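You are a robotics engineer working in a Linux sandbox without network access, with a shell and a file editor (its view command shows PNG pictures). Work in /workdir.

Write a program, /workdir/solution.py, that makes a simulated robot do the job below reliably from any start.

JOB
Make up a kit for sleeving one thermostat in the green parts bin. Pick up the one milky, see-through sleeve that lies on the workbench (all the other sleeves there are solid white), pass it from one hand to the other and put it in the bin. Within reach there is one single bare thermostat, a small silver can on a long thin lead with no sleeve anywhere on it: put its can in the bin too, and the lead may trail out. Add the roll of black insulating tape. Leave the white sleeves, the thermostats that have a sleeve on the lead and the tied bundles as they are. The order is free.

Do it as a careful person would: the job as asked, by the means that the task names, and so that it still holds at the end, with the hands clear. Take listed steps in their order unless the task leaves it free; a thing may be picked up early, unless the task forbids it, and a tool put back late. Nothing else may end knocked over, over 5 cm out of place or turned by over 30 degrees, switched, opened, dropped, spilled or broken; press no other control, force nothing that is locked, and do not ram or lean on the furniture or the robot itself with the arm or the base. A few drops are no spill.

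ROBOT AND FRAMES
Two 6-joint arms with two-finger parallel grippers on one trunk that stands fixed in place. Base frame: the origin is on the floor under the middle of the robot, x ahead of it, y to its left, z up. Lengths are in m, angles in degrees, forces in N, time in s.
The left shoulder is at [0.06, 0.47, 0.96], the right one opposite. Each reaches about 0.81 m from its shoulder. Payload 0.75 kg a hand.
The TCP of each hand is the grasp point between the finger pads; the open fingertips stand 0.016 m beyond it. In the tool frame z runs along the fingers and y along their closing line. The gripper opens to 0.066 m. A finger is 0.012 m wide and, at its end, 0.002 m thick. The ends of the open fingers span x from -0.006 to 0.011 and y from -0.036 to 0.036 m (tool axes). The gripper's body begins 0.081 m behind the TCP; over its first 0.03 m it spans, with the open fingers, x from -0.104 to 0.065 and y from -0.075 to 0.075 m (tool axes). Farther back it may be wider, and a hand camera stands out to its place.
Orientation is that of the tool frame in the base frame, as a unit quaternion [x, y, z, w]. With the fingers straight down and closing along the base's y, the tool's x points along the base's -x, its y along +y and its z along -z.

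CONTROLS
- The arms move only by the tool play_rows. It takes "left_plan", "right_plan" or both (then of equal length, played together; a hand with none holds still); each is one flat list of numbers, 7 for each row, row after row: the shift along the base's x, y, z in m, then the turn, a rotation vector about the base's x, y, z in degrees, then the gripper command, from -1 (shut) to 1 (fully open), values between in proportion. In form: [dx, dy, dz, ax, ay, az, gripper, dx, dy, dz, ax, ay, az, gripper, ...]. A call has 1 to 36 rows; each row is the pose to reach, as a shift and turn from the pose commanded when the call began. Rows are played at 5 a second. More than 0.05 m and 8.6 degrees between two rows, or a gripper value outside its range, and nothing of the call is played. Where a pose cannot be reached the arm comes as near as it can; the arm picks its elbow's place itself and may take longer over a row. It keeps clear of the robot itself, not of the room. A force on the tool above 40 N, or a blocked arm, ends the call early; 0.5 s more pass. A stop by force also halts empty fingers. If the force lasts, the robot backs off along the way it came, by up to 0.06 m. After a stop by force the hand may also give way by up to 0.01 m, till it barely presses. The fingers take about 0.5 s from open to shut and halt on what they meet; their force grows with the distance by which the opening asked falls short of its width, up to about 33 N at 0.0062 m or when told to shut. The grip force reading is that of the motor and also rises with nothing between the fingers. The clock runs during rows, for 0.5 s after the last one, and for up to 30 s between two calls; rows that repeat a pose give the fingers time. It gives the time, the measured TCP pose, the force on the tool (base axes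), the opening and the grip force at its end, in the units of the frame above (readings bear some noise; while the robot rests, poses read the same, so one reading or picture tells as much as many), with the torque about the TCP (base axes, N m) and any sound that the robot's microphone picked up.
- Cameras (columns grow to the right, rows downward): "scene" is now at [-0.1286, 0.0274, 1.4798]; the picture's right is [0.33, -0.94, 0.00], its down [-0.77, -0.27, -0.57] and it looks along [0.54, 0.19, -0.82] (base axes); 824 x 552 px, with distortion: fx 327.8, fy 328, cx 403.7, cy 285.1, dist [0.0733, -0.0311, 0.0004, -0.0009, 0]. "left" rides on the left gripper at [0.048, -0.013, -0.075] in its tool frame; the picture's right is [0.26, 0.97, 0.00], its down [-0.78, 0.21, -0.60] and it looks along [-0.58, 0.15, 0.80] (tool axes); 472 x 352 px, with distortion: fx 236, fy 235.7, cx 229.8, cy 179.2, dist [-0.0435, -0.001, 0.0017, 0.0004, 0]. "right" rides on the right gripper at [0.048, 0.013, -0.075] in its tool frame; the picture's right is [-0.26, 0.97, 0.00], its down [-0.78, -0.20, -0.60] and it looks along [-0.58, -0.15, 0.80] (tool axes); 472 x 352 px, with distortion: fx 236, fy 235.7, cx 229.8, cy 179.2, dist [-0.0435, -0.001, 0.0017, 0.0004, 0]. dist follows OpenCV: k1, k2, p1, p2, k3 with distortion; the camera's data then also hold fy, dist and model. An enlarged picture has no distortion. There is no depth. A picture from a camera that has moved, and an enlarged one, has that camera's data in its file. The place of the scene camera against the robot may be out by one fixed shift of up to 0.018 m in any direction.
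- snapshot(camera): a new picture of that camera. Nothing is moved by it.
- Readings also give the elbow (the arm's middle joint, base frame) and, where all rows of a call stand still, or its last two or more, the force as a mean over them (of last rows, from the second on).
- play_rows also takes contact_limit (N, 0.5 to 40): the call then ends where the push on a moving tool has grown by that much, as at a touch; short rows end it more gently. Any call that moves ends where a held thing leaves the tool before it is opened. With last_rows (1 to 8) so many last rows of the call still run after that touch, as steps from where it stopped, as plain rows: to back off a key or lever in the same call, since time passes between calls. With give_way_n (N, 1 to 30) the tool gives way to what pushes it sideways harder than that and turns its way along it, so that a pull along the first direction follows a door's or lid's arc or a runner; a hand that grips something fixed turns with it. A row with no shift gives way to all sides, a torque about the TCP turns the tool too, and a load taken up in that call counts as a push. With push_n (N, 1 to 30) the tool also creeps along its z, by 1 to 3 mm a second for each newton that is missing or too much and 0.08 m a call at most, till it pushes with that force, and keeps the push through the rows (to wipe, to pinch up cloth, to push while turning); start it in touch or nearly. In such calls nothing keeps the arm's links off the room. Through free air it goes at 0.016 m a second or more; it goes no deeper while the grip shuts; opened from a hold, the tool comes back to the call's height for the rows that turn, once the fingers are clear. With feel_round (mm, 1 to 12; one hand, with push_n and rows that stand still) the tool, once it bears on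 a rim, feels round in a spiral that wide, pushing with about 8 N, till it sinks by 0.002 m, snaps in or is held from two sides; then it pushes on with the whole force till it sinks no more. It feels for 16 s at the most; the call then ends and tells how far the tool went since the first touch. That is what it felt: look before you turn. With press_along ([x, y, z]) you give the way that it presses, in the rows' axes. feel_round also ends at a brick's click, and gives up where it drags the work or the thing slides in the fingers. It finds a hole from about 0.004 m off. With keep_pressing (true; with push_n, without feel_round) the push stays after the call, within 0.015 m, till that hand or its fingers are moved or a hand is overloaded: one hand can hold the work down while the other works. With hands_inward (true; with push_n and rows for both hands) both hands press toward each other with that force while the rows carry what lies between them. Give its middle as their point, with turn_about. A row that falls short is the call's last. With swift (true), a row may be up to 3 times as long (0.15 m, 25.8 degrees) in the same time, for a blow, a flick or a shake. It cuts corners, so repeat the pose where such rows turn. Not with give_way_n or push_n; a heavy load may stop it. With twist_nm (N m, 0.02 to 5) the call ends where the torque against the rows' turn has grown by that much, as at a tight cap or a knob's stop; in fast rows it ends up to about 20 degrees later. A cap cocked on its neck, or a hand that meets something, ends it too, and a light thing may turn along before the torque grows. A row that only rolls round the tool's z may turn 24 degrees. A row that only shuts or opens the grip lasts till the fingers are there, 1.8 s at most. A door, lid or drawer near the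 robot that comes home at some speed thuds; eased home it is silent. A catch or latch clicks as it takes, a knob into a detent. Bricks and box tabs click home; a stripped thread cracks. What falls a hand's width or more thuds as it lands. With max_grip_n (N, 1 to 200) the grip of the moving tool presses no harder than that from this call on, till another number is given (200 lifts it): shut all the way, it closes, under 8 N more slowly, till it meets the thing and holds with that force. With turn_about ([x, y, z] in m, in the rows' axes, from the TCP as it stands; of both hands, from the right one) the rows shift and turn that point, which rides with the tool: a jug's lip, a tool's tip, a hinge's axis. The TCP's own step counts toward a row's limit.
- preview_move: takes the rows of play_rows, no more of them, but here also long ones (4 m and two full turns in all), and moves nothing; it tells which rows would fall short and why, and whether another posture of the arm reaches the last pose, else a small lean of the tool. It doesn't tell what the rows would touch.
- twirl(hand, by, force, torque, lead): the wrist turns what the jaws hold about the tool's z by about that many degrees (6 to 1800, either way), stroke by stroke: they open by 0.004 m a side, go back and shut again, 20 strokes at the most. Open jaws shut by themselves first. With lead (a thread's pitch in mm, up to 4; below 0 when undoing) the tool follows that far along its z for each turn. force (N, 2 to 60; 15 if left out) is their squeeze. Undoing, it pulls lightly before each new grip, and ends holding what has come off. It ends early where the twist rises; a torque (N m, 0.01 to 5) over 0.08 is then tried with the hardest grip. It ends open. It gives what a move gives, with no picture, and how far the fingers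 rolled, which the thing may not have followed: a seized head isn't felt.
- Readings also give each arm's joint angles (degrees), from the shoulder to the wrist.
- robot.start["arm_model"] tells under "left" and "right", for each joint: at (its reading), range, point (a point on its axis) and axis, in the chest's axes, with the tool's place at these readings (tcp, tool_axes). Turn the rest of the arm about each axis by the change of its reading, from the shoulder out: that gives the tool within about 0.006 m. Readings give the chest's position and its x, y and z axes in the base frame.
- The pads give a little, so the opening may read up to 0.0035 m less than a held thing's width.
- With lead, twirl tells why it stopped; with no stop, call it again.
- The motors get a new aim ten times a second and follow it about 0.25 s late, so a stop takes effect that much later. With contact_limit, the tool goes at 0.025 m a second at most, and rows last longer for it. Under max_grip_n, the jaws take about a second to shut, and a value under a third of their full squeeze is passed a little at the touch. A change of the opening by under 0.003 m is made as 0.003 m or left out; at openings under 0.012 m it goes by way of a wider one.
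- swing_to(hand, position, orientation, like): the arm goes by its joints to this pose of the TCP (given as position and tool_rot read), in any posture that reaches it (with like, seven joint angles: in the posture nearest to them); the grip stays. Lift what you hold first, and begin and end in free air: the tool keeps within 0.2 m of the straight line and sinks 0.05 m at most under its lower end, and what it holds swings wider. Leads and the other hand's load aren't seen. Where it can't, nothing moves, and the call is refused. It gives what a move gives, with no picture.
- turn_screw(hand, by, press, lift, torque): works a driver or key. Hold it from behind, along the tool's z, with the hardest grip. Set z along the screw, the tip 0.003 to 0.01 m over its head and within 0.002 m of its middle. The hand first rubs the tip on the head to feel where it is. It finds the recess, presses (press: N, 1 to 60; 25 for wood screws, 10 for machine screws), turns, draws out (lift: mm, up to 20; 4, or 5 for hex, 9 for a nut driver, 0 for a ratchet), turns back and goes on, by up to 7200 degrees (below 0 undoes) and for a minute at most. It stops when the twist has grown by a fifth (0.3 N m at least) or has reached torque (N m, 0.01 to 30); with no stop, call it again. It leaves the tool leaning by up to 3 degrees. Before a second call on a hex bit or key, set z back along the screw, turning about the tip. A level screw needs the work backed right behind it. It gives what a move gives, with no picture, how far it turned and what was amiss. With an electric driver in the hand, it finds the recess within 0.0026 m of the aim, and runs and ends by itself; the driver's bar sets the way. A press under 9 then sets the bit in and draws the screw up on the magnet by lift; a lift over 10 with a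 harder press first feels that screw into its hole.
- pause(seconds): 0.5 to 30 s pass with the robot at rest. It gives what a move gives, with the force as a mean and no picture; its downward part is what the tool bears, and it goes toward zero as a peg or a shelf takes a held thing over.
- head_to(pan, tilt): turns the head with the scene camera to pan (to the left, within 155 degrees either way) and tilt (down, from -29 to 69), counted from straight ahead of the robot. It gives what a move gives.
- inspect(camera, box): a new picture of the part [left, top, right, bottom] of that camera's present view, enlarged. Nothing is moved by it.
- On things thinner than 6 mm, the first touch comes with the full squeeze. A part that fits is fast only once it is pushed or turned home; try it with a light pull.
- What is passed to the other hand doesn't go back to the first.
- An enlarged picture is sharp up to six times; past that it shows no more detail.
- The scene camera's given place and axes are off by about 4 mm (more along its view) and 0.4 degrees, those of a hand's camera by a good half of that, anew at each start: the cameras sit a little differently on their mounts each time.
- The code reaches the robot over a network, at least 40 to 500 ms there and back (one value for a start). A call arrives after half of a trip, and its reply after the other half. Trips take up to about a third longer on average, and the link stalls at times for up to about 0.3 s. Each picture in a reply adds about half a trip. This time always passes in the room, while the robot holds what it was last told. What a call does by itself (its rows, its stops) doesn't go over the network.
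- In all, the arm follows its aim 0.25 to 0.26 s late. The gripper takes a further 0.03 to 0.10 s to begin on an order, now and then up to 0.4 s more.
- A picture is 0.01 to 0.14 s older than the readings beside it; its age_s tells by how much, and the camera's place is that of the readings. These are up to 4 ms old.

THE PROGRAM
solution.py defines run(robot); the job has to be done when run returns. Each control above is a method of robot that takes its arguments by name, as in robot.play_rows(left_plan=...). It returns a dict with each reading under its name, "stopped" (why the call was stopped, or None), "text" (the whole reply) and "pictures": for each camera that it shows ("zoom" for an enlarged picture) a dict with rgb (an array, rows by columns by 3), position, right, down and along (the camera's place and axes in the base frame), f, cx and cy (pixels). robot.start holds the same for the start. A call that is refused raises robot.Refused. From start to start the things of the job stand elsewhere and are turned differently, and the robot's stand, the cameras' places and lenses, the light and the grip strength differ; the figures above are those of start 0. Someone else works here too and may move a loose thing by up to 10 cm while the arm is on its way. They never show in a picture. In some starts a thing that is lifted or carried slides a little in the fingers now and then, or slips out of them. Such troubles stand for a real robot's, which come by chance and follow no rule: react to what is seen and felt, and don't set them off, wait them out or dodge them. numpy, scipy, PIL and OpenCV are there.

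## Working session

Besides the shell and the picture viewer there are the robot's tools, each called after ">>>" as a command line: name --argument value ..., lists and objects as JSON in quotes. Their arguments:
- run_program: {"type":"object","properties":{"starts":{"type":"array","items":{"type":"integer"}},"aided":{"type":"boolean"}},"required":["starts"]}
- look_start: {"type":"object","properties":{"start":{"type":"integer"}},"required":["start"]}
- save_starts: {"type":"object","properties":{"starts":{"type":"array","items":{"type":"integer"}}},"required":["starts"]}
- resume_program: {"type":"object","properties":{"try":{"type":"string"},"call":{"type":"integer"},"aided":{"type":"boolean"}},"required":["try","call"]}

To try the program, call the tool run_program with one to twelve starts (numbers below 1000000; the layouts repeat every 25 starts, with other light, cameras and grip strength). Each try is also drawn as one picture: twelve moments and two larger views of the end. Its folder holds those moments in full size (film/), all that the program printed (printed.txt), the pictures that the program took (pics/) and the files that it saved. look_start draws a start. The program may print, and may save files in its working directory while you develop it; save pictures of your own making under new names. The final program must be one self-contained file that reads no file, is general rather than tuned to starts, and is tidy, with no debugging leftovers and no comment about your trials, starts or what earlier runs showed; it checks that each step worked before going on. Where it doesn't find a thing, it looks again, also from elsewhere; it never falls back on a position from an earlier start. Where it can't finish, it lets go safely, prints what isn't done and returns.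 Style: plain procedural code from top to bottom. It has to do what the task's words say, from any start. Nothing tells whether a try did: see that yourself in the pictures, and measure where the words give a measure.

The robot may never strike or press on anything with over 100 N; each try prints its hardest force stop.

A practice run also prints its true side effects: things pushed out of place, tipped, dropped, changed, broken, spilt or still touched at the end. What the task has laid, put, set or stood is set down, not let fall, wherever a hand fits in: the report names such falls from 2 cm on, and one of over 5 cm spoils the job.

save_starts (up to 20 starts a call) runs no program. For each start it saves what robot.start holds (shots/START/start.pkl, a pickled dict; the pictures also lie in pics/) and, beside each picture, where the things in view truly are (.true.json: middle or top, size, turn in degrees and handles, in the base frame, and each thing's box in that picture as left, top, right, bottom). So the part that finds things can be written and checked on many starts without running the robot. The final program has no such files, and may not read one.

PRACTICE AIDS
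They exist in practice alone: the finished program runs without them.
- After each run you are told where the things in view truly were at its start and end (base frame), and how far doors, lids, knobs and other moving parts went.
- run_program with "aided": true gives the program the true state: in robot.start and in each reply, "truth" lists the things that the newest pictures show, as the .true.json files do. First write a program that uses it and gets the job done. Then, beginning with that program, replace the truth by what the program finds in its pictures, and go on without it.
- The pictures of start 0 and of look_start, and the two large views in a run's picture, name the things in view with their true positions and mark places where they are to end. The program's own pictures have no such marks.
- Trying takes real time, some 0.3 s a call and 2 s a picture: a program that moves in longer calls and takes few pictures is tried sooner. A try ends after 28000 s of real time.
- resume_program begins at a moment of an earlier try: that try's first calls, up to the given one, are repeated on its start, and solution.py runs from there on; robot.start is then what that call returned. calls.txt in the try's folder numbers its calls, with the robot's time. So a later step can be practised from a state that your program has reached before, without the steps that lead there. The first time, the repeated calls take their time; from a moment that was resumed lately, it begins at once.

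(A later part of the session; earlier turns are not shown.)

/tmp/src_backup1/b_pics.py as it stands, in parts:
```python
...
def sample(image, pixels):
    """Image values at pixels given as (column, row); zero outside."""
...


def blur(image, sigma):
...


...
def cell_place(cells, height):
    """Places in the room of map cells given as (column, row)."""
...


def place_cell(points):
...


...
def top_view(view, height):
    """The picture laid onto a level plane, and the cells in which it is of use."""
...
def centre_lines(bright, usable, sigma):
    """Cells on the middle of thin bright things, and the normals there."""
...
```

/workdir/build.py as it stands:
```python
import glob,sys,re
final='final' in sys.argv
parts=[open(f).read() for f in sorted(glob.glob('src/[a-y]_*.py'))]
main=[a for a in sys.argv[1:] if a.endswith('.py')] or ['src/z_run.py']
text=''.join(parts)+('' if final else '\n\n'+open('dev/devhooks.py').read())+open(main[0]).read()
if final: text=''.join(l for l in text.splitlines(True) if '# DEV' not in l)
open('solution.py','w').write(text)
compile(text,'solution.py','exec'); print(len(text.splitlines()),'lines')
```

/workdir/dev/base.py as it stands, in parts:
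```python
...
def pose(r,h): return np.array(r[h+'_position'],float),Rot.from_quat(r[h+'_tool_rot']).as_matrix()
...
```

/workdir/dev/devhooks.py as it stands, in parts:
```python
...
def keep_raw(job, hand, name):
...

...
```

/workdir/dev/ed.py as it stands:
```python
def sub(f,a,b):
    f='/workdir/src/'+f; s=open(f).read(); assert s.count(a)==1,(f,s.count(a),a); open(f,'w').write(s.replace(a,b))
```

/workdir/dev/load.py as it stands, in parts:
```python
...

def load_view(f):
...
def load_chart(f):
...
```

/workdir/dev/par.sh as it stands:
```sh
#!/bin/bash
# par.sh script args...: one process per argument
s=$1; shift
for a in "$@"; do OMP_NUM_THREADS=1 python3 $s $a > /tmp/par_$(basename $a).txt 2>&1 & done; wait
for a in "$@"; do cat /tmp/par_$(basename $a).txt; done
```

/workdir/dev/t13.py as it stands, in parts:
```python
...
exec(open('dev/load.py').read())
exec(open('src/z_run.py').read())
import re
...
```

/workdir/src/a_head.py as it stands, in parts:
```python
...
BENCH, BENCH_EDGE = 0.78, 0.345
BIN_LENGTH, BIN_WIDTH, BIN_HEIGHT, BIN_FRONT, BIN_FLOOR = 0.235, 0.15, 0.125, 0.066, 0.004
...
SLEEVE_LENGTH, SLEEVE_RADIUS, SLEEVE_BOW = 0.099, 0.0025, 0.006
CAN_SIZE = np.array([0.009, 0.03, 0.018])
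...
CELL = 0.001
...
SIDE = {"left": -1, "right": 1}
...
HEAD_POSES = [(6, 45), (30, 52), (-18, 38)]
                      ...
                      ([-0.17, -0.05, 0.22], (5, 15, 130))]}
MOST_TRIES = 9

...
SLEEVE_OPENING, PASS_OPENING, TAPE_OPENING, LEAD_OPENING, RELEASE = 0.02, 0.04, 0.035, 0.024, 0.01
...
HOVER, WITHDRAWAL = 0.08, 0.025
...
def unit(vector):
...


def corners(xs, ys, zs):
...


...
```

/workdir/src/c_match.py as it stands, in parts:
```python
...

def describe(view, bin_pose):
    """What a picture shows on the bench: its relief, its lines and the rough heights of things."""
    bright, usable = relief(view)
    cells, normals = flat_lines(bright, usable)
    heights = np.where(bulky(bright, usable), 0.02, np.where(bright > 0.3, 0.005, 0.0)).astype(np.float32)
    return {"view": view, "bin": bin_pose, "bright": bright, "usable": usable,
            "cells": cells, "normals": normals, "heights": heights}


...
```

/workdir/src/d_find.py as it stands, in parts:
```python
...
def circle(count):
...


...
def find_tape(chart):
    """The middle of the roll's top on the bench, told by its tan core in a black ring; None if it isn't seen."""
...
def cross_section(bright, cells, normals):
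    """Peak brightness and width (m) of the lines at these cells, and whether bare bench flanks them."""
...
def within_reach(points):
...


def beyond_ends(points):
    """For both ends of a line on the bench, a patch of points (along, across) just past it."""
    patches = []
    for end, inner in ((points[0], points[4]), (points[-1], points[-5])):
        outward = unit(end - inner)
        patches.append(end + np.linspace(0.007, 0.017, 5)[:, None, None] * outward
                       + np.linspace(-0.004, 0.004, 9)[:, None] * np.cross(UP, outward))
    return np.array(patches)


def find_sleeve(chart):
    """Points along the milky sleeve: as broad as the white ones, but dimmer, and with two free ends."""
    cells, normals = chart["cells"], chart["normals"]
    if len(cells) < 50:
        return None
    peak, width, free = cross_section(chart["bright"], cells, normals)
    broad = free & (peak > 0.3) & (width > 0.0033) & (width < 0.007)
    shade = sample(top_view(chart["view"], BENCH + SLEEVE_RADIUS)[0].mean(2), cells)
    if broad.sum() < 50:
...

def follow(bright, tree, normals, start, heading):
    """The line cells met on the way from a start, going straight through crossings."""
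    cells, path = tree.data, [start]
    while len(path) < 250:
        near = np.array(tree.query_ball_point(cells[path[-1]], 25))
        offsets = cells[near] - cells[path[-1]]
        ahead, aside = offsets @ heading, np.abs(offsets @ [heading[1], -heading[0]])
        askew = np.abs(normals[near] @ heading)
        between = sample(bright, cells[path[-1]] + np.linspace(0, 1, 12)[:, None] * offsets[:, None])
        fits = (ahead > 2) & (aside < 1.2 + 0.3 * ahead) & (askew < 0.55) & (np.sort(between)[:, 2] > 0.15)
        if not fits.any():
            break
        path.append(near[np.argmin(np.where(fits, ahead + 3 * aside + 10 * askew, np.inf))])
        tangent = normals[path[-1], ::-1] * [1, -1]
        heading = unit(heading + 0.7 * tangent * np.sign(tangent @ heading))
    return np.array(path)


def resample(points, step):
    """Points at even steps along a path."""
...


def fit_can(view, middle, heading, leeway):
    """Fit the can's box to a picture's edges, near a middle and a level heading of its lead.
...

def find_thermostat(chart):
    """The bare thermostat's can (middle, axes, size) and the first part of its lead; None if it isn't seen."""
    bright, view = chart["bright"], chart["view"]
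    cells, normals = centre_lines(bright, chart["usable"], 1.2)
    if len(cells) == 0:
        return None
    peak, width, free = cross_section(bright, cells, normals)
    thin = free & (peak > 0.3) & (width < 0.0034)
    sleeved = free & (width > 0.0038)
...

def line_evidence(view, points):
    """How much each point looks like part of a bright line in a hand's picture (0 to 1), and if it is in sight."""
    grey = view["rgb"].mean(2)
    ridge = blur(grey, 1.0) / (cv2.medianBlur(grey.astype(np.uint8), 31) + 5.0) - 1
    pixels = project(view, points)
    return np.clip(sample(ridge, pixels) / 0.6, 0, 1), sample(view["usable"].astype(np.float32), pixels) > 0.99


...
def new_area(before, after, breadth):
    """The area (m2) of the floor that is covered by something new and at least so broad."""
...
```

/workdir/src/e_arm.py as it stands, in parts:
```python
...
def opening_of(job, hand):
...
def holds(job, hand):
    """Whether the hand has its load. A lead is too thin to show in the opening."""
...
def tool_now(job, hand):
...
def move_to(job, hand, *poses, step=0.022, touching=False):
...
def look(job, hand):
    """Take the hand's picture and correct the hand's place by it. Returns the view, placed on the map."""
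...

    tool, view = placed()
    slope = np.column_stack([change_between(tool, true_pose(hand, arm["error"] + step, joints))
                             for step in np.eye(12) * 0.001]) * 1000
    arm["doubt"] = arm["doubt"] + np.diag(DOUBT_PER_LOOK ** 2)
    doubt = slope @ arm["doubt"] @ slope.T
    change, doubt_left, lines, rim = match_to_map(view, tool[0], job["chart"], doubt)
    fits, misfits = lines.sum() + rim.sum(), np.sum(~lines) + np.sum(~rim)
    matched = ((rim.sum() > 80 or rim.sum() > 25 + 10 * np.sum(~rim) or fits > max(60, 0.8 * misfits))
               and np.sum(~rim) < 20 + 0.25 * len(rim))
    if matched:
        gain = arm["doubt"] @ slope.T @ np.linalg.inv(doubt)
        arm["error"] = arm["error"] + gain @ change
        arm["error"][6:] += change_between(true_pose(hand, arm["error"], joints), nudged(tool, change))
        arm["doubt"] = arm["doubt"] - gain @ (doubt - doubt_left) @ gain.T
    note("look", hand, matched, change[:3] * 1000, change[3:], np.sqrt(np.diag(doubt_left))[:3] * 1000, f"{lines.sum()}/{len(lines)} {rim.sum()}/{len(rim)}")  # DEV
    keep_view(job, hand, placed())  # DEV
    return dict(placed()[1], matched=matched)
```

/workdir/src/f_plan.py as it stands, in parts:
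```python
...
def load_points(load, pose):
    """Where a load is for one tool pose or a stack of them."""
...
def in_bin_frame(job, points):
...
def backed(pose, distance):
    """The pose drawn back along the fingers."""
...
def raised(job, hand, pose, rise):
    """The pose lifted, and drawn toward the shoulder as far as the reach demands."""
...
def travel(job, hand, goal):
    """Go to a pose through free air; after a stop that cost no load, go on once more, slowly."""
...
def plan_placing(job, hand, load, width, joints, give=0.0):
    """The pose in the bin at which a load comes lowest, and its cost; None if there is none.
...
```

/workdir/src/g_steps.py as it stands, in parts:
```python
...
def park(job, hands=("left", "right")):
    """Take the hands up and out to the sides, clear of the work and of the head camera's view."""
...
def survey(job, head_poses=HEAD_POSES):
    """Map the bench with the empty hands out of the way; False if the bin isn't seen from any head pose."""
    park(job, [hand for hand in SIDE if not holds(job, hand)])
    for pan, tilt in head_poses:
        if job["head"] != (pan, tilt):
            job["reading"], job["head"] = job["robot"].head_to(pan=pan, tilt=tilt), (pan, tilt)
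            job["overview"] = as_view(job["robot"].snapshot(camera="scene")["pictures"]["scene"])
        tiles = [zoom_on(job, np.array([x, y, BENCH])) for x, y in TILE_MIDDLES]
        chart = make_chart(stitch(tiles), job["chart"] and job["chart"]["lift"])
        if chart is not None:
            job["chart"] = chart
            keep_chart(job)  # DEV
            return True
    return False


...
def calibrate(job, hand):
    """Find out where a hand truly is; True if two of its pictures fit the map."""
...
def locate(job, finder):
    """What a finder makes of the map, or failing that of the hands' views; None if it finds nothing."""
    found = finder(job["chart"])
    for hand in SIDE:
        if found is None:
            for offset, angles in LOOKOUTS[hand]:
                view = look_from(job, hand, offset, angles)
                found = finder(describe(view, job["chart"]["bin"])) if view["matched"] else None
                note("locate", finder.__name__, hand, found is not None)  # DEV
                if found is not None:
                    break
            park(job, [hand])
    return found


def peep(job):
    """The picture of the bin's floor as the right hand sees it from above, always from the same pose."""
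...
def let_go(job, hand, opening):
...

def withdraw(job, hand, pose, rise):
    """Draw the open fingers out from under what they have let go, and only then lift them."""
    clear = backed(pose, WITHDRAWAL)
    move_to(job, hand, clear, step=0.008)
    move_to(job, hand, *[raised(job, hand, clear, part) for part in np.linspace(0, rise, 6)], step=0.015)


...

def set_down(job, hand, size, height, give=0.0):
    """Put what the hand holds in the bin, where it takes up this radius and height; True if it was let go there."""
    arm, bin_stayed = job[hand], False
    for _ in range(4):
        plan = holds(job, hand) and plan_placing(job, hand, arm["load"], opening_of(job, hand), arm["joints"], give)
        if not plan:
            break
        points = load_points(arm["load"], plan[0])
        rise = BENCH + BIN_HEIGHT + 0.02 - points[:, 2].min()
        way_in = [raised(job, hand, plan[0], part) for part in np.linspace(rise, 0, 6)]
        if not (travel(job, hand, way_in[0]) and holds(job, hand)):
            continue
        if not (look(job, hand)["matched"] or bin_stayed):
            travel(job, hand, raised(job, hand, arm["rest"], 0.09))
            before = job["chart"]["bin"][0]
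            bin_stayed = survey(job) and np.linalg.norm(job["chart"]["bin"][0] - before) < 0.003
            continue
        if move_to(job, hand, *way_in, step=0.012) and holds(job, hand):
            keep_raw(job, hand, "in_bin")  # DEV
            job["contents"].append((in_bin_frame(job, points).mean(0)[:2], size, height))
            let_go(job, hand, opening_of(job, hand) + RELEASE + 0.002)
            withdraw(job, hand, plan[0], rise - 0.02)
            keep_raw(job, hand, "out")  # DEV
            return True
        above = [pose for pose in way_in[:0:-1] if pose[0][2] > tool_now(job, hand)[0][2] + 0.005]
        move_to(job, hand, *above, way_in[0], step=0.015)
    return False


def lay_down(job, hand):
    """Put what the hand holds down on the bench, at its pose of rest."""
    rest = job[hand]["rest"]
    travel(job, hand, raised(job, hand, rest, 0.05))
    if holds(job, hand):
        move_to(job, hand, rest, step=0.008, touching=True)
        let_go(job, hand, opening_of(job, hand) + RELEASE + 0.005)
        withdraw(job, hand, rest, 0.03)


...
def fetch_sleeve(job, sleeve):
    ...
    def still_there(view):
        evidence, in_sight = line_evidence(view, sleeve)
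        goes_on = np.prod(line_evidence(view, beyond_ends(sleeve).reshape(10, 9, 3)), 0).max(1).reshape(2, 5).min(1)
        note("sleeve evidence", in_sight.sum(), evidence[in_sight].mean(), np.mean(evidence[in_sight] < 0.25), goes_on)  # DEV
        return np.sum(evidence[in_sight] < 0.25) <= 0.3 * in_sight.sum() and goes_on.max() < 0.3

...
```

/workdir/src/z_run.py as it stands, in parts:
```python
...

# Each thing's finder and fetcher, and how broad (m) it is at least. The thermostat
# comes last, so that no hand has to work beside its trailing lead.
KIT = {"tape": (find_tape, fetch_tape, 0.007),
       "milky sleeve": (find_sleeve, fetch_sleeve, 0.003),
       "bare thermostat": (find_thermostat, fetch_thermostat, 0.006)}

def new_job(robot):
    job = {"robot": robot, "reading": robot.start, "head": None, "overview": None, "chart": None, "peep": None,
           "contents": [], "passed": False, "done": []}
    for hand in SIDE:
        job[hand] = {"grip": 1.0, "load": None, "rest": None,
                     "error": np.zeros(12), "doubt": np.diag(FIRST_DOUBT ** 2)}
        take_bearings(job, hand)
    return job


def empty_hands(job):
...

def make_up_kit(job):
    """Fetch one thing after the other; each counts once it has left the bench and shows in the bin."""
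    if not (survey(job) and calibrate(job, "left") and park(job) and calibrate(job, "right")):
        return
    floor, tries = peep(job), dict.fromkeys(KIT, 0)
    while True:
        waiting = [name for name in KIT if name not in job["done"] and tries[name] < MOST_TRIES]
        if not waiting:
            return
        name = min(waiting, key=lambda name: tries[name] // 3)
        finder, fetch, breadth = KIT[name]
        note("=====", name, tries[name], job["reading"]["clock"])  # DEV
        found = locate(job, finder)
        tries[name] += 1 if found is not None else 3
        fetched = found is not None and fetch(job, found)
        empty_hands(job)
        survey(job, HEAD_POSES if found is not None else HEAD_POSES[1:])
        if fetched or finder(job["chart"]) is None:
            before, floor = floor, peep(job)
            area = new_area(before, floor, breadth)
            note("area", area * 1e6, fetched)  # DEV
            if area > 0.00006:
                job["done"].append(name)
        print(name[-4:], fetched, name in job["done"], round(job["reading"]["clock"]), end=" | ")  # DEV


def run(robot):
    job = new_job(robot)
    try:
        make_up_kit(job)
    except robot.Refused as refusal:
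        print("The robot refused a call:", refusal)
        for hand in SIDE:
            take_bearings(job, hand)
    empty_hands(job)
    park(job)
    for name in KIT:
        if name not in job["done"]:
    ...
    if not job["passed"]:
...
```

View /workdir/view/a.png

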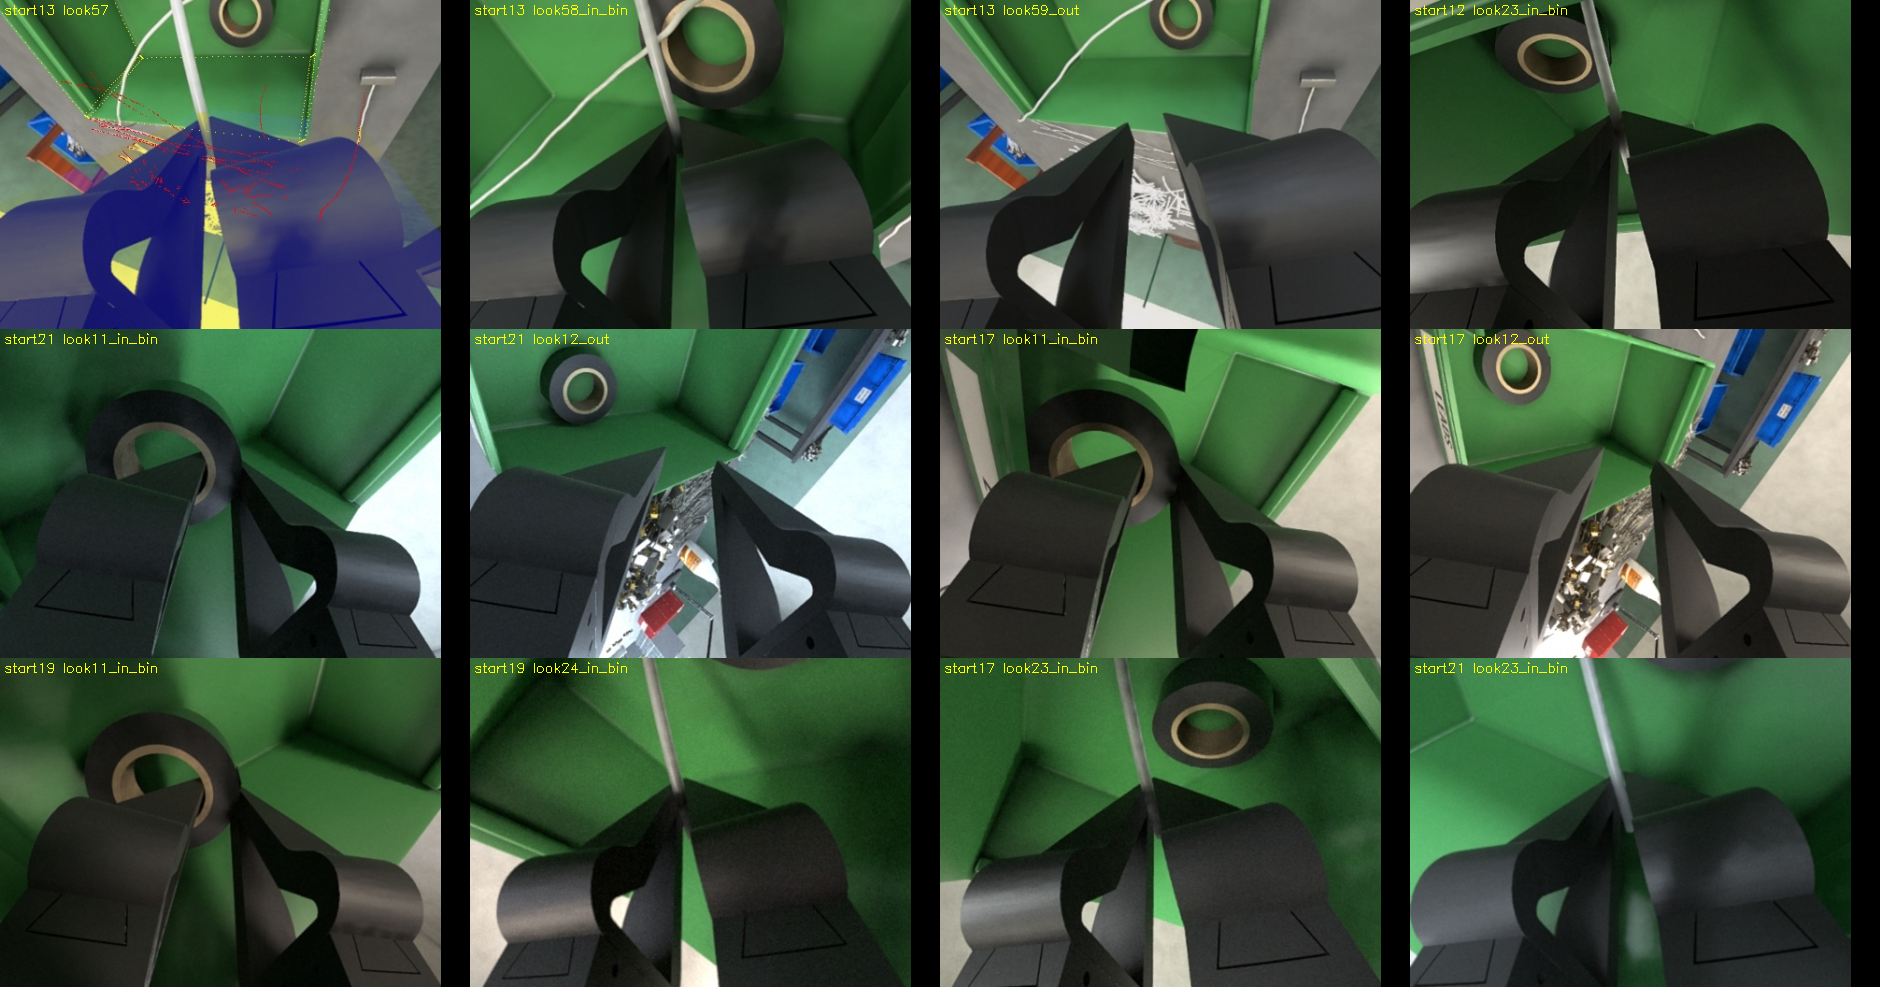

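```bash
cd /workdir && python3 - <<'EOF'
exec(open('dev/ed.py').read())
s=open('src/d_find.py').read()
a=s.index('def find_sleeve(chart):'); b=s.index('def follow(')
s=s[:a]+'''def may_be_sleeve(chart, points):
    """Whether all that a chart shows along these points is broad enough for a sleeve, and ends with them."""
    cells = place_cell(points)
    peak, width, _ = cross_section(chart["bright"], cells, unit(np.gradient(cells, axis=0))[:, ::-1] * [1, -1])
    in_sight = sample(chart["usable"].astype(np.float32), cells) > 0.99
    amiss = in_sight & ((peak < 0.25) | (width < 0.0033))
    goes_on = sample(chart["bright"], place_cell(beyond_ends(points))).max(1).reshape(2, 5).min(1) > 0.2
    note("sleeve?", points[20], amiss.sum(), in_sight.sum(), goes_on * 1.0)  # DEV
    return amiss.sum() <= 0.3 * in_sight.sum() and not goes_on.any()


def find_sleeve(chart):
    """Points along the milky sleeve: as broad as the white ones, but dimmer, and with two free ends."""
    cells, normals = chart["cells"], chart["normals"]
    if len(cells) < 50:
        return None
    peak, width, free = cross_section(chart["bright"], cells, normals)
    broad = free & (peak > 0.3) & (width > 0.0033) & (width < 0.007)
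    if broad.sum() < 50:
        return None
    shade = sample(top_view(chart["view"], BENCH + SLEEVE_RADIUS)[0].mean(2), cells)
    shade = shade / np.percentile(shade[broad], 60)
    milky = broad & (shade < 0.87) & (peak < 1.2) & within_reach(cell_place(cells, BENCH))
    if milky.sum() < 40:
        return None
    cells, normals = np.vstack([cells[milky]] * 2), np.vstack([normals[milky], -normals[milky]])
    lengthwise = np.linspace(-0.5, 0.5, 41)[:, None] * SLEEVE_LENGTH
    bow = SLEEVE_BOW * (2 * lengthwise / SLEEVE_LENGTH) ** 2
    tangents = normals[:, ::-1] * [1, -1]
    arcs = cells[:, None] + (lengthwise * tangents[:, None] + bow * normals[:, None]) / CELL
    gaps, nearest = cKDTree(cells).query(arcs)
    dimness = 1.5 - np.median(np.tile(shade[milky], 2)[nearest], 1).round(1)
    for best in np.argsort(-dimness * np.exp(-gaps ** 2 / 8).sum(1))[:60]:
        if np.mean(gaps[best] < 2.5) < 0.6:
            continue
        local = (cells - cells[best]) @ np.column_stack([tangents[best], normals[best]]) * CELL
        local = local[cKDTree(arcs[best]).query(cells)[0] < 4]
        sideways = np.polyval(np.polyfit(local[:, 0], local[:, 1], 2), lengthwise)
        points = cell_place(cells[best] + (lengthwise * tangents[best] + sideways * normals[best]) / CELL,
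                            BENCH + SLEEVE_RADIUS)
        ends_seen = sample(chart["usable"].astype(np.float32), place_cell(beyond_ends(points))).mean() > 0.45
        if ends_seen and all(may_be_sleeve(other, points) for other in (chart, *chart["others"])):
            return points
    return None


'''+s[b:]
s=s.replace("    return np.array(patches)\n","    return np.vstack(patches)\n")
a=s.index('def find_thermostat(chart):'); b=s.index('def line_evidence(')
s=s[:a]+'''def leads_with_cans(chart):
    """The thin lines that end in something of a can's size.

    Each is given by its points from that end on, the share of it that is thin, whether
    there is a sleeve on it, and the share of the can's surroundings that is taken up.
    """
    bright = chart["bright"]
    cells, normals = centre_lines(bright, chart["usable"], 1.2)
    if len(cells) == 0:
        return []
    peak, width, free = cross_section(bright, cells, normals)
    thin = free & (peak > 0.3) & (width < 0.0034)
    sleeved = free & (width > 0.0038)
    tree = cKDTree(cells)
    smooth = blur(bright, 0.8)
    marked = ((np.hypot(*np.gradient(smooth)) > 0.04) | (np.abs(smooth) > 0.15)).astype(np.float32)
    block = np.array(corners(range(8, 20, 2), (-8, -6, 6, 8), [0]), float)[:, :2]
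    leads, visited = [], np.zeros(len(cells), bool)
    for seed in np.flatnonzero(thin & within_reach(cell_place(cells, BENCH))):
        if visited[seed]:
            continue
        tangent = normals[seed, ::-1] * [1, -1]
        chain = np.concatenate([follow(bright, tree, normals, seed, -tangent)[::-1],
                                follow(bright, tree, normals, seed, tangent)[1:]])
        visited[np.concatenate(tree.query_ball_point(cells[chain], 2.5)).astype(int)] = True
        for ends in (chain[thin[chain]], chain[thin[chain]][::-1]):
            if len(ends) < 8 or np.linalg.norm(cells[ends[0]] - cells[ends[4]]) > 30:
                continue
            outward = unit(cells[ends[0]] - cells[ends[4]])
            ahead = sample(marked, cells[ends[0]] + block @ [outward, [outward[1], -outward[0]]]).mean()
            around = sample(marked, cells[ends[0]] + 12 * outward + 30 * circle(40)).mean()
            if ahead > 0.6 and around < 0.45 and within_reach(cell_place(cells[ends[0]], BENCH)):
                path = follow(bright, tree, normals, ends[0], -outward)
                leads.append((cell_place(resample(cells[path], 1.0), BENCH), thin[path].mean(),
                              np.convolve(sleeved[path], np.ones(10)).max() >= 8, around))
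    return leads


def find_thermostat(chart):
    """The bare thermostat's can (middle, axes, size) and the first part of its lead; None if it isn't seen."""
    view, best, best_score = chart["view"], None, 90.0
    others = [lead[0] for other in chart["others"] for lead, _, sleeved, _ in leads_with_cans(other) if sleeved]
    for lead, thin, sleeved, around in leads_with_cans(chart):
        if sleeved or len(lead) < 120 or thin < 0.5 or any(np.linalg.norm(lead[0] - end) < 0.02 for end in others):
            continue
        heading = unit(lead[15] - lead[0])
        start = lead[0] + (view["place"] - lead[0]) * CAN_SIZE[2] / 2 / (view["place"][2] - BENCH)
        share, *can = fit_can(view, start - 0.01 * heading, heading, 0.012)
        score = min(len(lead), 250) * thin * (share - around / 2)
        note(lead[0], 'around %.2f' % around, len(lead), 'thin %.2f share %.2f score %.0f' % (thin, share, score))  # DEV
        if share > 0.4 and score > best_score:
            best, best_score = (*can, lead), score
    return best


'''+s[b:]
open('src/d_find.py','w').write(s)
sub('c_match.py','''def describe(view, bin_pose):
    """What a picture shows on the bench: its relief, its lines and the rough heights of things."""''','''def describe(view, bin_pose, others=()):
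    """A chart of what a picture shows on the bench. What is found in it has to agree with the other charts."""''')
sub('c_match.py','''"normals": normals, "heights": heights}''','''"normals": normals, "heights": heights, "others": others}''')
sub('g_steps.py','''finder(describe(view, job["chart"]["bin"])) if''','''finder(describe(view, job["chart"]["bin"], [job["chart"]])) if''')
sub('g_steps.py','''beyond_ends(sleeve).reshape(10, 9, 3))''','''beyond_ends(sleeve))''')
sub('g_steps.py','''    clear = backed(pose, WITHDRAWAL)
    move_to(job, hand, clear, step=0.008)
    move_to(job, hand, *[raised(job, hand, clear, part) for part in np.linspace(0, rise, 6)], step=0.015)
''','''    way_out = [raised(job, hand, backed(pose, WITHDRAWAL), part) for part in np.linspace(0.008, rise, 5)]
    climb(job, hand, [raised(job, hand, pose, 0.006), *way_out])
''')
sub('g_steps.py','''def withdraw(''','''def climb(job, hand, poses):
    """Go up through those of these poses that lie above the hand, and go on after a stop."""
    for _ in range(5):
        above = [pose for pose in poses[:-1] if pose[0][2] > tool_now(job, hand)[0][2] + 0.002]
        if move_to(job, hand, *above, poses[-1], step=0.01):
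            break


def withdraw(''')
s=open('src/g_steps.py').read()
a=s.index('def set_down('); b=s.index('def lay_down(')
s=s[:a]+'''def come_over_bin(job, hand, pose, bin_stayed):
    """Bring the load to a pose over the bin, looking on the way; True if the bin is where the map has it."""
    seen = bin_stayed
    for station in ((pose[0] + [-0.06, 0, 0.015], pose[1]), pose):
        if not (travel(job, hand, station) and holds(job, hand)):
            return False
        view = look(job, hand)
        seen = (seen or view["matched"]) and not view["bin_amiss"]
    return seen


def set_down(job, hand, size, height, give=0.0):
    """Put what the hand holds in the bin, where it takes up this radius and height; True if it was let go there."""
    arm, bin_stayed = job[hand], False
    for _ in range(4):
        plan = holds(job, hand) and plan_placing(job, hand, arm["load"], opening_of(job, hand), arm["joints"], give)
        if not plan:
            break
        points = load_points(arm["load"], plan[0])
        rise = BENCH + BIN_HEIGHT + 0.02 - points[:, 2].min()
        way_in = [raised(job, hand, plan[0], part) for part in np.linspace(rise, 0, 6)]
        if not come_over_bin(job, hand, way_in[0], bin_stayed):
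            before = job["chart"]["bin"][0]
            bin_stayed = survey(job) and np.linalg.norm(job["chart"]["bin"][0] - before) < 0.003
        elif move_to(job, hand, *way_in, step=0.012, touching=True) and holds(job, hand):
            keep_raw(job, hand, "in_bin")  # DEV
            job["contents"].append((in_bin_frame(job, points).mean(0)[:2], size, height))
            let_go(job, hand, opening_of(job, hand) + RELEASE + 0.002)
            withdraw(job, hand, plan[0], rise - 0.02)
            keep_raw(job, hand, "out")  # DEV
            return True
        else:
            climb(job, hand, way_in[::-1])
    return False


'''+s[b:]
open('src/g_steps.py','w').write(s)
sub('g_steps.py','''    """Map the bench with the empty hands out of the way; False if the bin isn't seen from any head pose."""
    park(job, [hand for hand in SIDE if not holds(job, hand)])
''','''    """Map the bench with the hands out of the way; False if the bin isn't seen from any head pose."""
    trailing = [hand for hand in SIDE if holds(job, hand) and job[hand]["load"]["dangles"]]
    for hand in trailing:
        travel(job, hand, raised(job, hand, job[hand]["rest"], 0.09))
    park(job, [hand for hand in SIDE if hand not in trailing])
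''')
sub('e_arm.py','''    matched = ((rim.sum() > 80 or rim.sum() > 25 + 10 * np.sum(~rim) or fits > max(60, 0.8 * misfits))
               and np.sum(~rim) < 20 + 0.25 * len(rim))''','''    bin_amiss = np.sum(~rim) > 20 + 0.25 * len(rim)
    matched = not bin_amiss and (rim.sum() > min(80, 25 + 10 * np.sum(~rim)) or fits > max(60, 0.8 * misfits))''')
sub('e_arm.py','''matched=matched)''','''matched=matched, bin_amiss=bin_amiss)''')
s=open('src/z_run.py').read()
a=s.index('def make_up_kit('); b=s.index('def run(')
s=s[:a]+'''def add_to_kit(job, name):
    """Fetch a thing, anew after a mishap; True once it has left the bench and shows in the bin."""
    finder, fetch, breadth, least_area = KIT[name]
    for attempt in range(MOST_TRIES):
        note("=====", name, attempt, job["reading"]["clock"])  # DEV
        found = locate(job, finder)
        fetched = found is not None and fetch(job, found)
        empty_hands(job)
        survey(job)
        if fetched or finder(job["chart"]) is None:
            before, job["floor"] = job["floor"], peep(job)
            note("area", new_area(before, job["floor"], breadth) * 1e6, fetched)  # DEV
            if new_area(before, job["floor"], breadth) > least_area:
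                print(name[-4:], attempt + 1, round(job["reading"]["clock"]), end=" | ")  # DEV
                return True
        if found is None:
            break
    return False


def make_up_kit(job):
    """Fetch one thing after the other, and then once more what is still missing."""
    if survey(job) and calibrate(job, "left") and park(job) and calibrate(job, "right"):
        job["floor"] = peep(job)
        for name in [*KIT, *KIT]:
            if name not in job["done"] and add_to_kit(job, name):
                job["done"].append(name)


'''+s[b:]
s=s.replace('''# Each thing's finder and fetcher, and how broad (m) it is at least. The thermostat
# comes last, so that no hand has to work beside its trailing lead.
KIT = {"tape": (find_tape, fetch_tape, 0.007),
       "milky sleeve": (find_sleeve, fetch_sleeve, 0.003),
       "bare thermostat": (find_thermostat, fetch_thermostat, 0.006)}''','''# Each thing's finder and fetcher, and the least breadth (m) and area (m2) that it shows in the bin.
# The thermostat comes last, so that nothing has to be set down beside its trailing lead.
KIT = {"tape": (find_tape, fetch_tape, 0.007, 0.0008),
       "milky sleeve": (find_sleeve, fetch_sleeve, 0.003, 0.00008),
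       "bare thermostat": (find_thermostat, fetch_thermostat, 0.008, 0.00008)}''')
s=s.replace('"peep": None,','"peep": None, "floor": None,')
open('src/z_run.py','w').write(s)
sub('a_head.py','MOST_TRIES = 9','MOST_TRIES = 6')
sub('g_steps.py','''    """What a finder makes of the map, or failing that of the hands' views; None if it finds nothing."""
    found = finder(job["chart"])
''','''    """What a finder makes of the map, or failing that of other views; None if it finds nothing."""
    found = finder(job["chart"])
    for head_pose in HEAD_POSES[1:] + HEAD_POSES[:1]:
        if found is None and survey(job, [head_pose]):
            found = finder(job["chart"])
''')
EOF
cat > dev/t15.py <<'EOF'
exec(open('dev/load.py').read())
def note(*a): pass
for run in sys.argv[1:]:
    out=[]
    for f in sorted(glob.glob(run+'/chart*.pkl')):
        ch=load_chart(f); s=find_sleeve(ch); t=find_thermostat(ch)
        out.append(f[-6:-4]+' S'+('-' if s is None else str(np.round((s[20]-ch['bin'][0])[:2]*1000).astype(int)))+' T'+('-' if t is None else str(np.round((t[0]-ch['bin'][0])[:2]*1000).astype(int))))
    print(run[5:],' | '.join(out),flush=True)
EOF
(python3 dev/t15.py runs/020_start* > /tmp/a.txt & python3 dev/t15.py runs/018_start* runs/015_start* > /tmp/b.txt; wait; cat /tmp/a.txt /tmp/b.txt)
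```

```text
020_start11 01 S[-53 161] T[ 35 185] | 13 S[-53 161] T[ 35 185] | 27 S[-143  118] T[ 35 185] | 34 S- T[ 35 185] | 40 S- T[-150  191]
020_start12 01 S[-52 161] T[ 35 184] | 13 S[-52 161] T[ 35 185] | 25 S- T[ 35 184] | 31 S- T[-129  193] | 38 S- T-
020_start13 01 S[-51 155] T[ 36 185] | 13 S[-51 155] T[ 37 184] | 20 S[-51 155] T[ 37 184] | 27 S[-51 163] T[ 37 184] | 37 S[-50 161] T[ 37 184] | 41 S[-51 162] T[-147  184] | 48 S[-52 162] T- | 60 S- T-
020_start16 01 S[-51 163] T[ 36 185] | 13 S[-51 163] T[ 36 185] | 25 S- T[ 36 185] | 31 S- T[-119  191] | 38 S- T-
020_start17 01 S[-53 162] T[ 35 186] | 13 S[-49 160] T[ 39 184] | 25 S- T[ 39 184] | 31 S- T[-146  197] | 38 S- T-
020_start18 01 S[-53 160] T[ 33 185] | 08 S[ 18 164] T[103 189] | 15 S[ 17 167] T[103 189] | 27 S- T[103 189] | 33 S- T[-40 198] | 40 S- T-
020_start19 01 S[-51 160] T[ 36 184] | 13 S[-50 160] T[ 38 184] | 26 S- T[ 38 184] | 32 S- T[-107  189] | 39 S- T-
020_start20 01 S[-51 161] T[ 35 185] | 13 S[-51 161] T[ 35 185] | 25 S- T[ 36 185] | 31 S- T[-153  190] | 38 S- T-
020_start21 01 S[-51 166] T[ 37 186] | 13 S[-48 154] T[ 40 185] | 25 S- T[ 41 185] | 31 S- T[-134  193] | 38 S- T-
020_start9 01 S[-52 159] T[ 35 186] | 13 S[-51 159] T[ 36 185] | 25 S- T[ 36 185] | 31 S- T[-122  188] | 38 S- T-
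018_start11 01 S[-53 161] T[ 35 185] | 12 S[-53 161] T[ 35 185] | 24 S[-146  139] T[ 35 185] | 30 S- T[ 35 185] | 36 S- T[-149  193]
018_start14 01 S[-51 162] T[ 36 185] | 12 S[-52 164] T[ 36 185] | 23 S- T[ 36 185] | 29 S- T[-144  186] | 35 S- T-
018_start4 01 S[-53 161] T[ 33 186] | 12 S[-53 159] T[ 33 186] | 24 S- T[ 33 186] | 30 S- T[-98 191] | 36 S- T-
018_start5 01 S[-52 162] T[ 35 185] | 12 S[-52 162] T[ 35 186] | 23 S- T[ 35 186] | 29 S- T[-155  195] | 35 S- T-
018_start7 01 S[-53 161] T[ 33 186] | 12 S[-53 161] T[ 33 186] | 24 S- T[ 33 186] | 32 S- T-
018_start8 01 S[-53 162] T[ 34 185] | 12 S[-53 162] T[ 34 185] | 23 S- T[ 34 185] | 29 S- T[-112  192] | 35 S- T-
015_start1 01 S[-52 163] T[ 34 186] | 12 S[-52 157] T[ 34 186] | 23 S- T[ 34 186] | 31 S- T-
015_start2 01 S[-53 161] T[ 35 184] | 12 S[-53 160] T[ 35 184] | 22 S[-53 159] T[ 35 184] | 31 S- T[ 35 184] | 39 S- T-
015_start3 01 S[-53 151] T[ 35 184] | 12 S[-53 151] T[ 34 184] | 23 S- T[ 34 184] | 31 S- T-
015_start6 01 S[-53 151] T[ 35 183] | 10 S- T- | 13 S[-53 161] T[ 35 184] | 24 S- T[ 35 184] | 32 S- T-
```

```bash
cd /workdir && python3 - <<'EOF'
exec(open('dev/ed.py').read())
sub('d_find.py','''    dimness = 1.5 - np.median(np.tile(shade[milky], 2)[nearest], 1).round(1)
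''','''    dimness = 1.5 - np.median(np.tile(shade[milky], 2)[nearest], 1)
''')
sub('d_find.py','''        sideways = np.polyval(np.polyfit(local[:, 0], local[:, 1], 2), lengthwise)
        points = cell_place(cells[best] + (lengthwise * tangents[best] + sideways * normals[best]) / CELL,
                            BENCH + SLEEVE_RADIUS)
''','''        slid = lengthwise + np.linspace(-0.015, 0.015, 31)[:, None, None]
        sideways = np.polyval(np.polyfit(local[:, 0], local[:, 1], 2), slid)
        curves = cells[best] + (slid * tangents[best] + sideways * normals[best]) / CELL
        cover = np.minimum(sample(chart["bright"], curves), 0.5).sum(1)
        points = cell_place(curves[np.argmax(cover)], BENCH + SLEEVE_RADIUS)
''')
EOF
sed -i 's/t=find_thermostat(ch)/t=None/' dev/t15.py
(python3 dev/t15.py runs/020_start* > /tmp/a.txt & python3 dev/t15.py runs/018_start* runs/015_start* > /tmp/b.txt; wait; cat /tmp/a.txt /tmp/b.txt | sed 's/ T-//g')
cat > dev/t16.py <<'EOF'
exec(open('dev/load.py').read())
def note(*a): pass
for run in sys.argv[1:]:
    out=[]
    for f in sorted(glob.glob(run+'/view*.pkl')):
        n=int(f[-6:-4]); v=load_view(f)
        if v['tool'][0][2]<0.96: continue
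        cf=[g for g in sorted(glob.glob(run+'/chart*.pkl')) if int(g[-6:-4])<n][-1]; head=load_chart(cf)
        ch=describe(v,head['bin'],[head]); s=find_sleeve(ch); t=find_thermostat(ch); p=find_tape(ch)
        r=lambda x: '' if x is None else str(np.round((x-ch['bin'][0])[:2]*1000).astype(int))
        out.append('%d'%n+('' if s is None else ' S'+r(s[20]))+('' if t is None else ' T'+r(t[0]))+('' if p is None else ' P'+r(p)))
    print(run[5:],' | '.join(out),flush=True)
EOF
dev/par.sh dev/t16.py runs/020_start13 runs/020_start9
```

```text
020_start11 01 S[-53 161] | 13 S[-53 161] | 27 S[-139  118] | 34 S- | 40 S-
020_start12 01 S[-52 161] | 13 S[-52 161] | 25 S- | 31 S- | 38 S-
020_start13 01 S[-51 161] | 13 S[-51 161] | 20 S[-51 161] | 27 S[-51 161] | 37 S[-50 161] | 41 S[-51 161] | 48 S[-52 162] | 60 S-
020_start16 01 S[-51 162] | 13 S[-51 162] | 25 S- | 31 S- | 38 S-
020_start17 01 S[-53 162] | 13 S[-49 160] | 25 S- | 31 S- | 38 S-
020_start18 01 S[-53 162] | 08 S[ 18 165] | 15 S[ 17 165] | 27 S- | 33 S- | 40 S-
020_start19 01 S[-51 161] | 13 S[-50 160] | 26 S- | 32 S- | 39 S-
020_start20 01 S[-51 161] | 13 S[-51 161] | 25 S- | 31 S- | 38 S-
020_start21 01 S[-51 162] | 13 S[-47 161] | 25 S- | 31 S- | 38 S-
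020_start9 01 S[-52 161] | 13 S[-51 161] | 25 S- | 31 S- | 38 S-
018_start11 01 S[-53 161] | 12 S[-53 161] | 24 S[-134  134] | 30 S- | 36 S-
018_start14 01 S[-51 162] | 12 S[-52 162] | 23 S- | 29 S- | 35 S-
018_start4 01 S[-53 161] | 12 S[-53 161] | 24 S- | 30 S- | 36 S-
018_start5 01 S[-52 162] | 12 S[-52 161] | 23 S- | 29 S- | 35 S-
018_start7 01 S[-53 162] | 12 S[-53 162] | 24 S- | 32 S-
018_start8 01 S[-53 162] | 12 S[-53 162] | 23 S- | 29 S- | 35 S-
015_start1 01 S[-52 162] | 12 S[-52 162] | 23 S- | 31 S-
015_start2 01 S[-53 161] | 12 S[-53 161] | 22 S[-53 160] | 31 S- | 39 S-
015_start3 01 S[-52 161] | 12 S[-52 161] | 23 S- | 31 S-
015_start6 01 S[-52 161] | 10 S- | 13 S[-53 161] | 24 S- | 32 S-
020_start13 2 S[-51 161] P[-117  156] | 3 P[-117  156] | 4 | 5 | 6 P[-116  152] | 10 | 14 | 16 S[-52 163] | 21 | 23 S[-52 161] | 28 | 30 S[-51 162] | 31 | 32 | 33 | 34 | 35 | 36 | 45 | 49 | 57 | 61
020_start9 2 S[-52 160] P[-119  165] | 3 P[-119  165] | 4 | 5 P[-120  164] | 6 P[-119  166] | 10 | 14 | 22 | 26 | 35 | 39
```

```bash
cd /workdir && python3 build.py
```

```text
1608 lines
```

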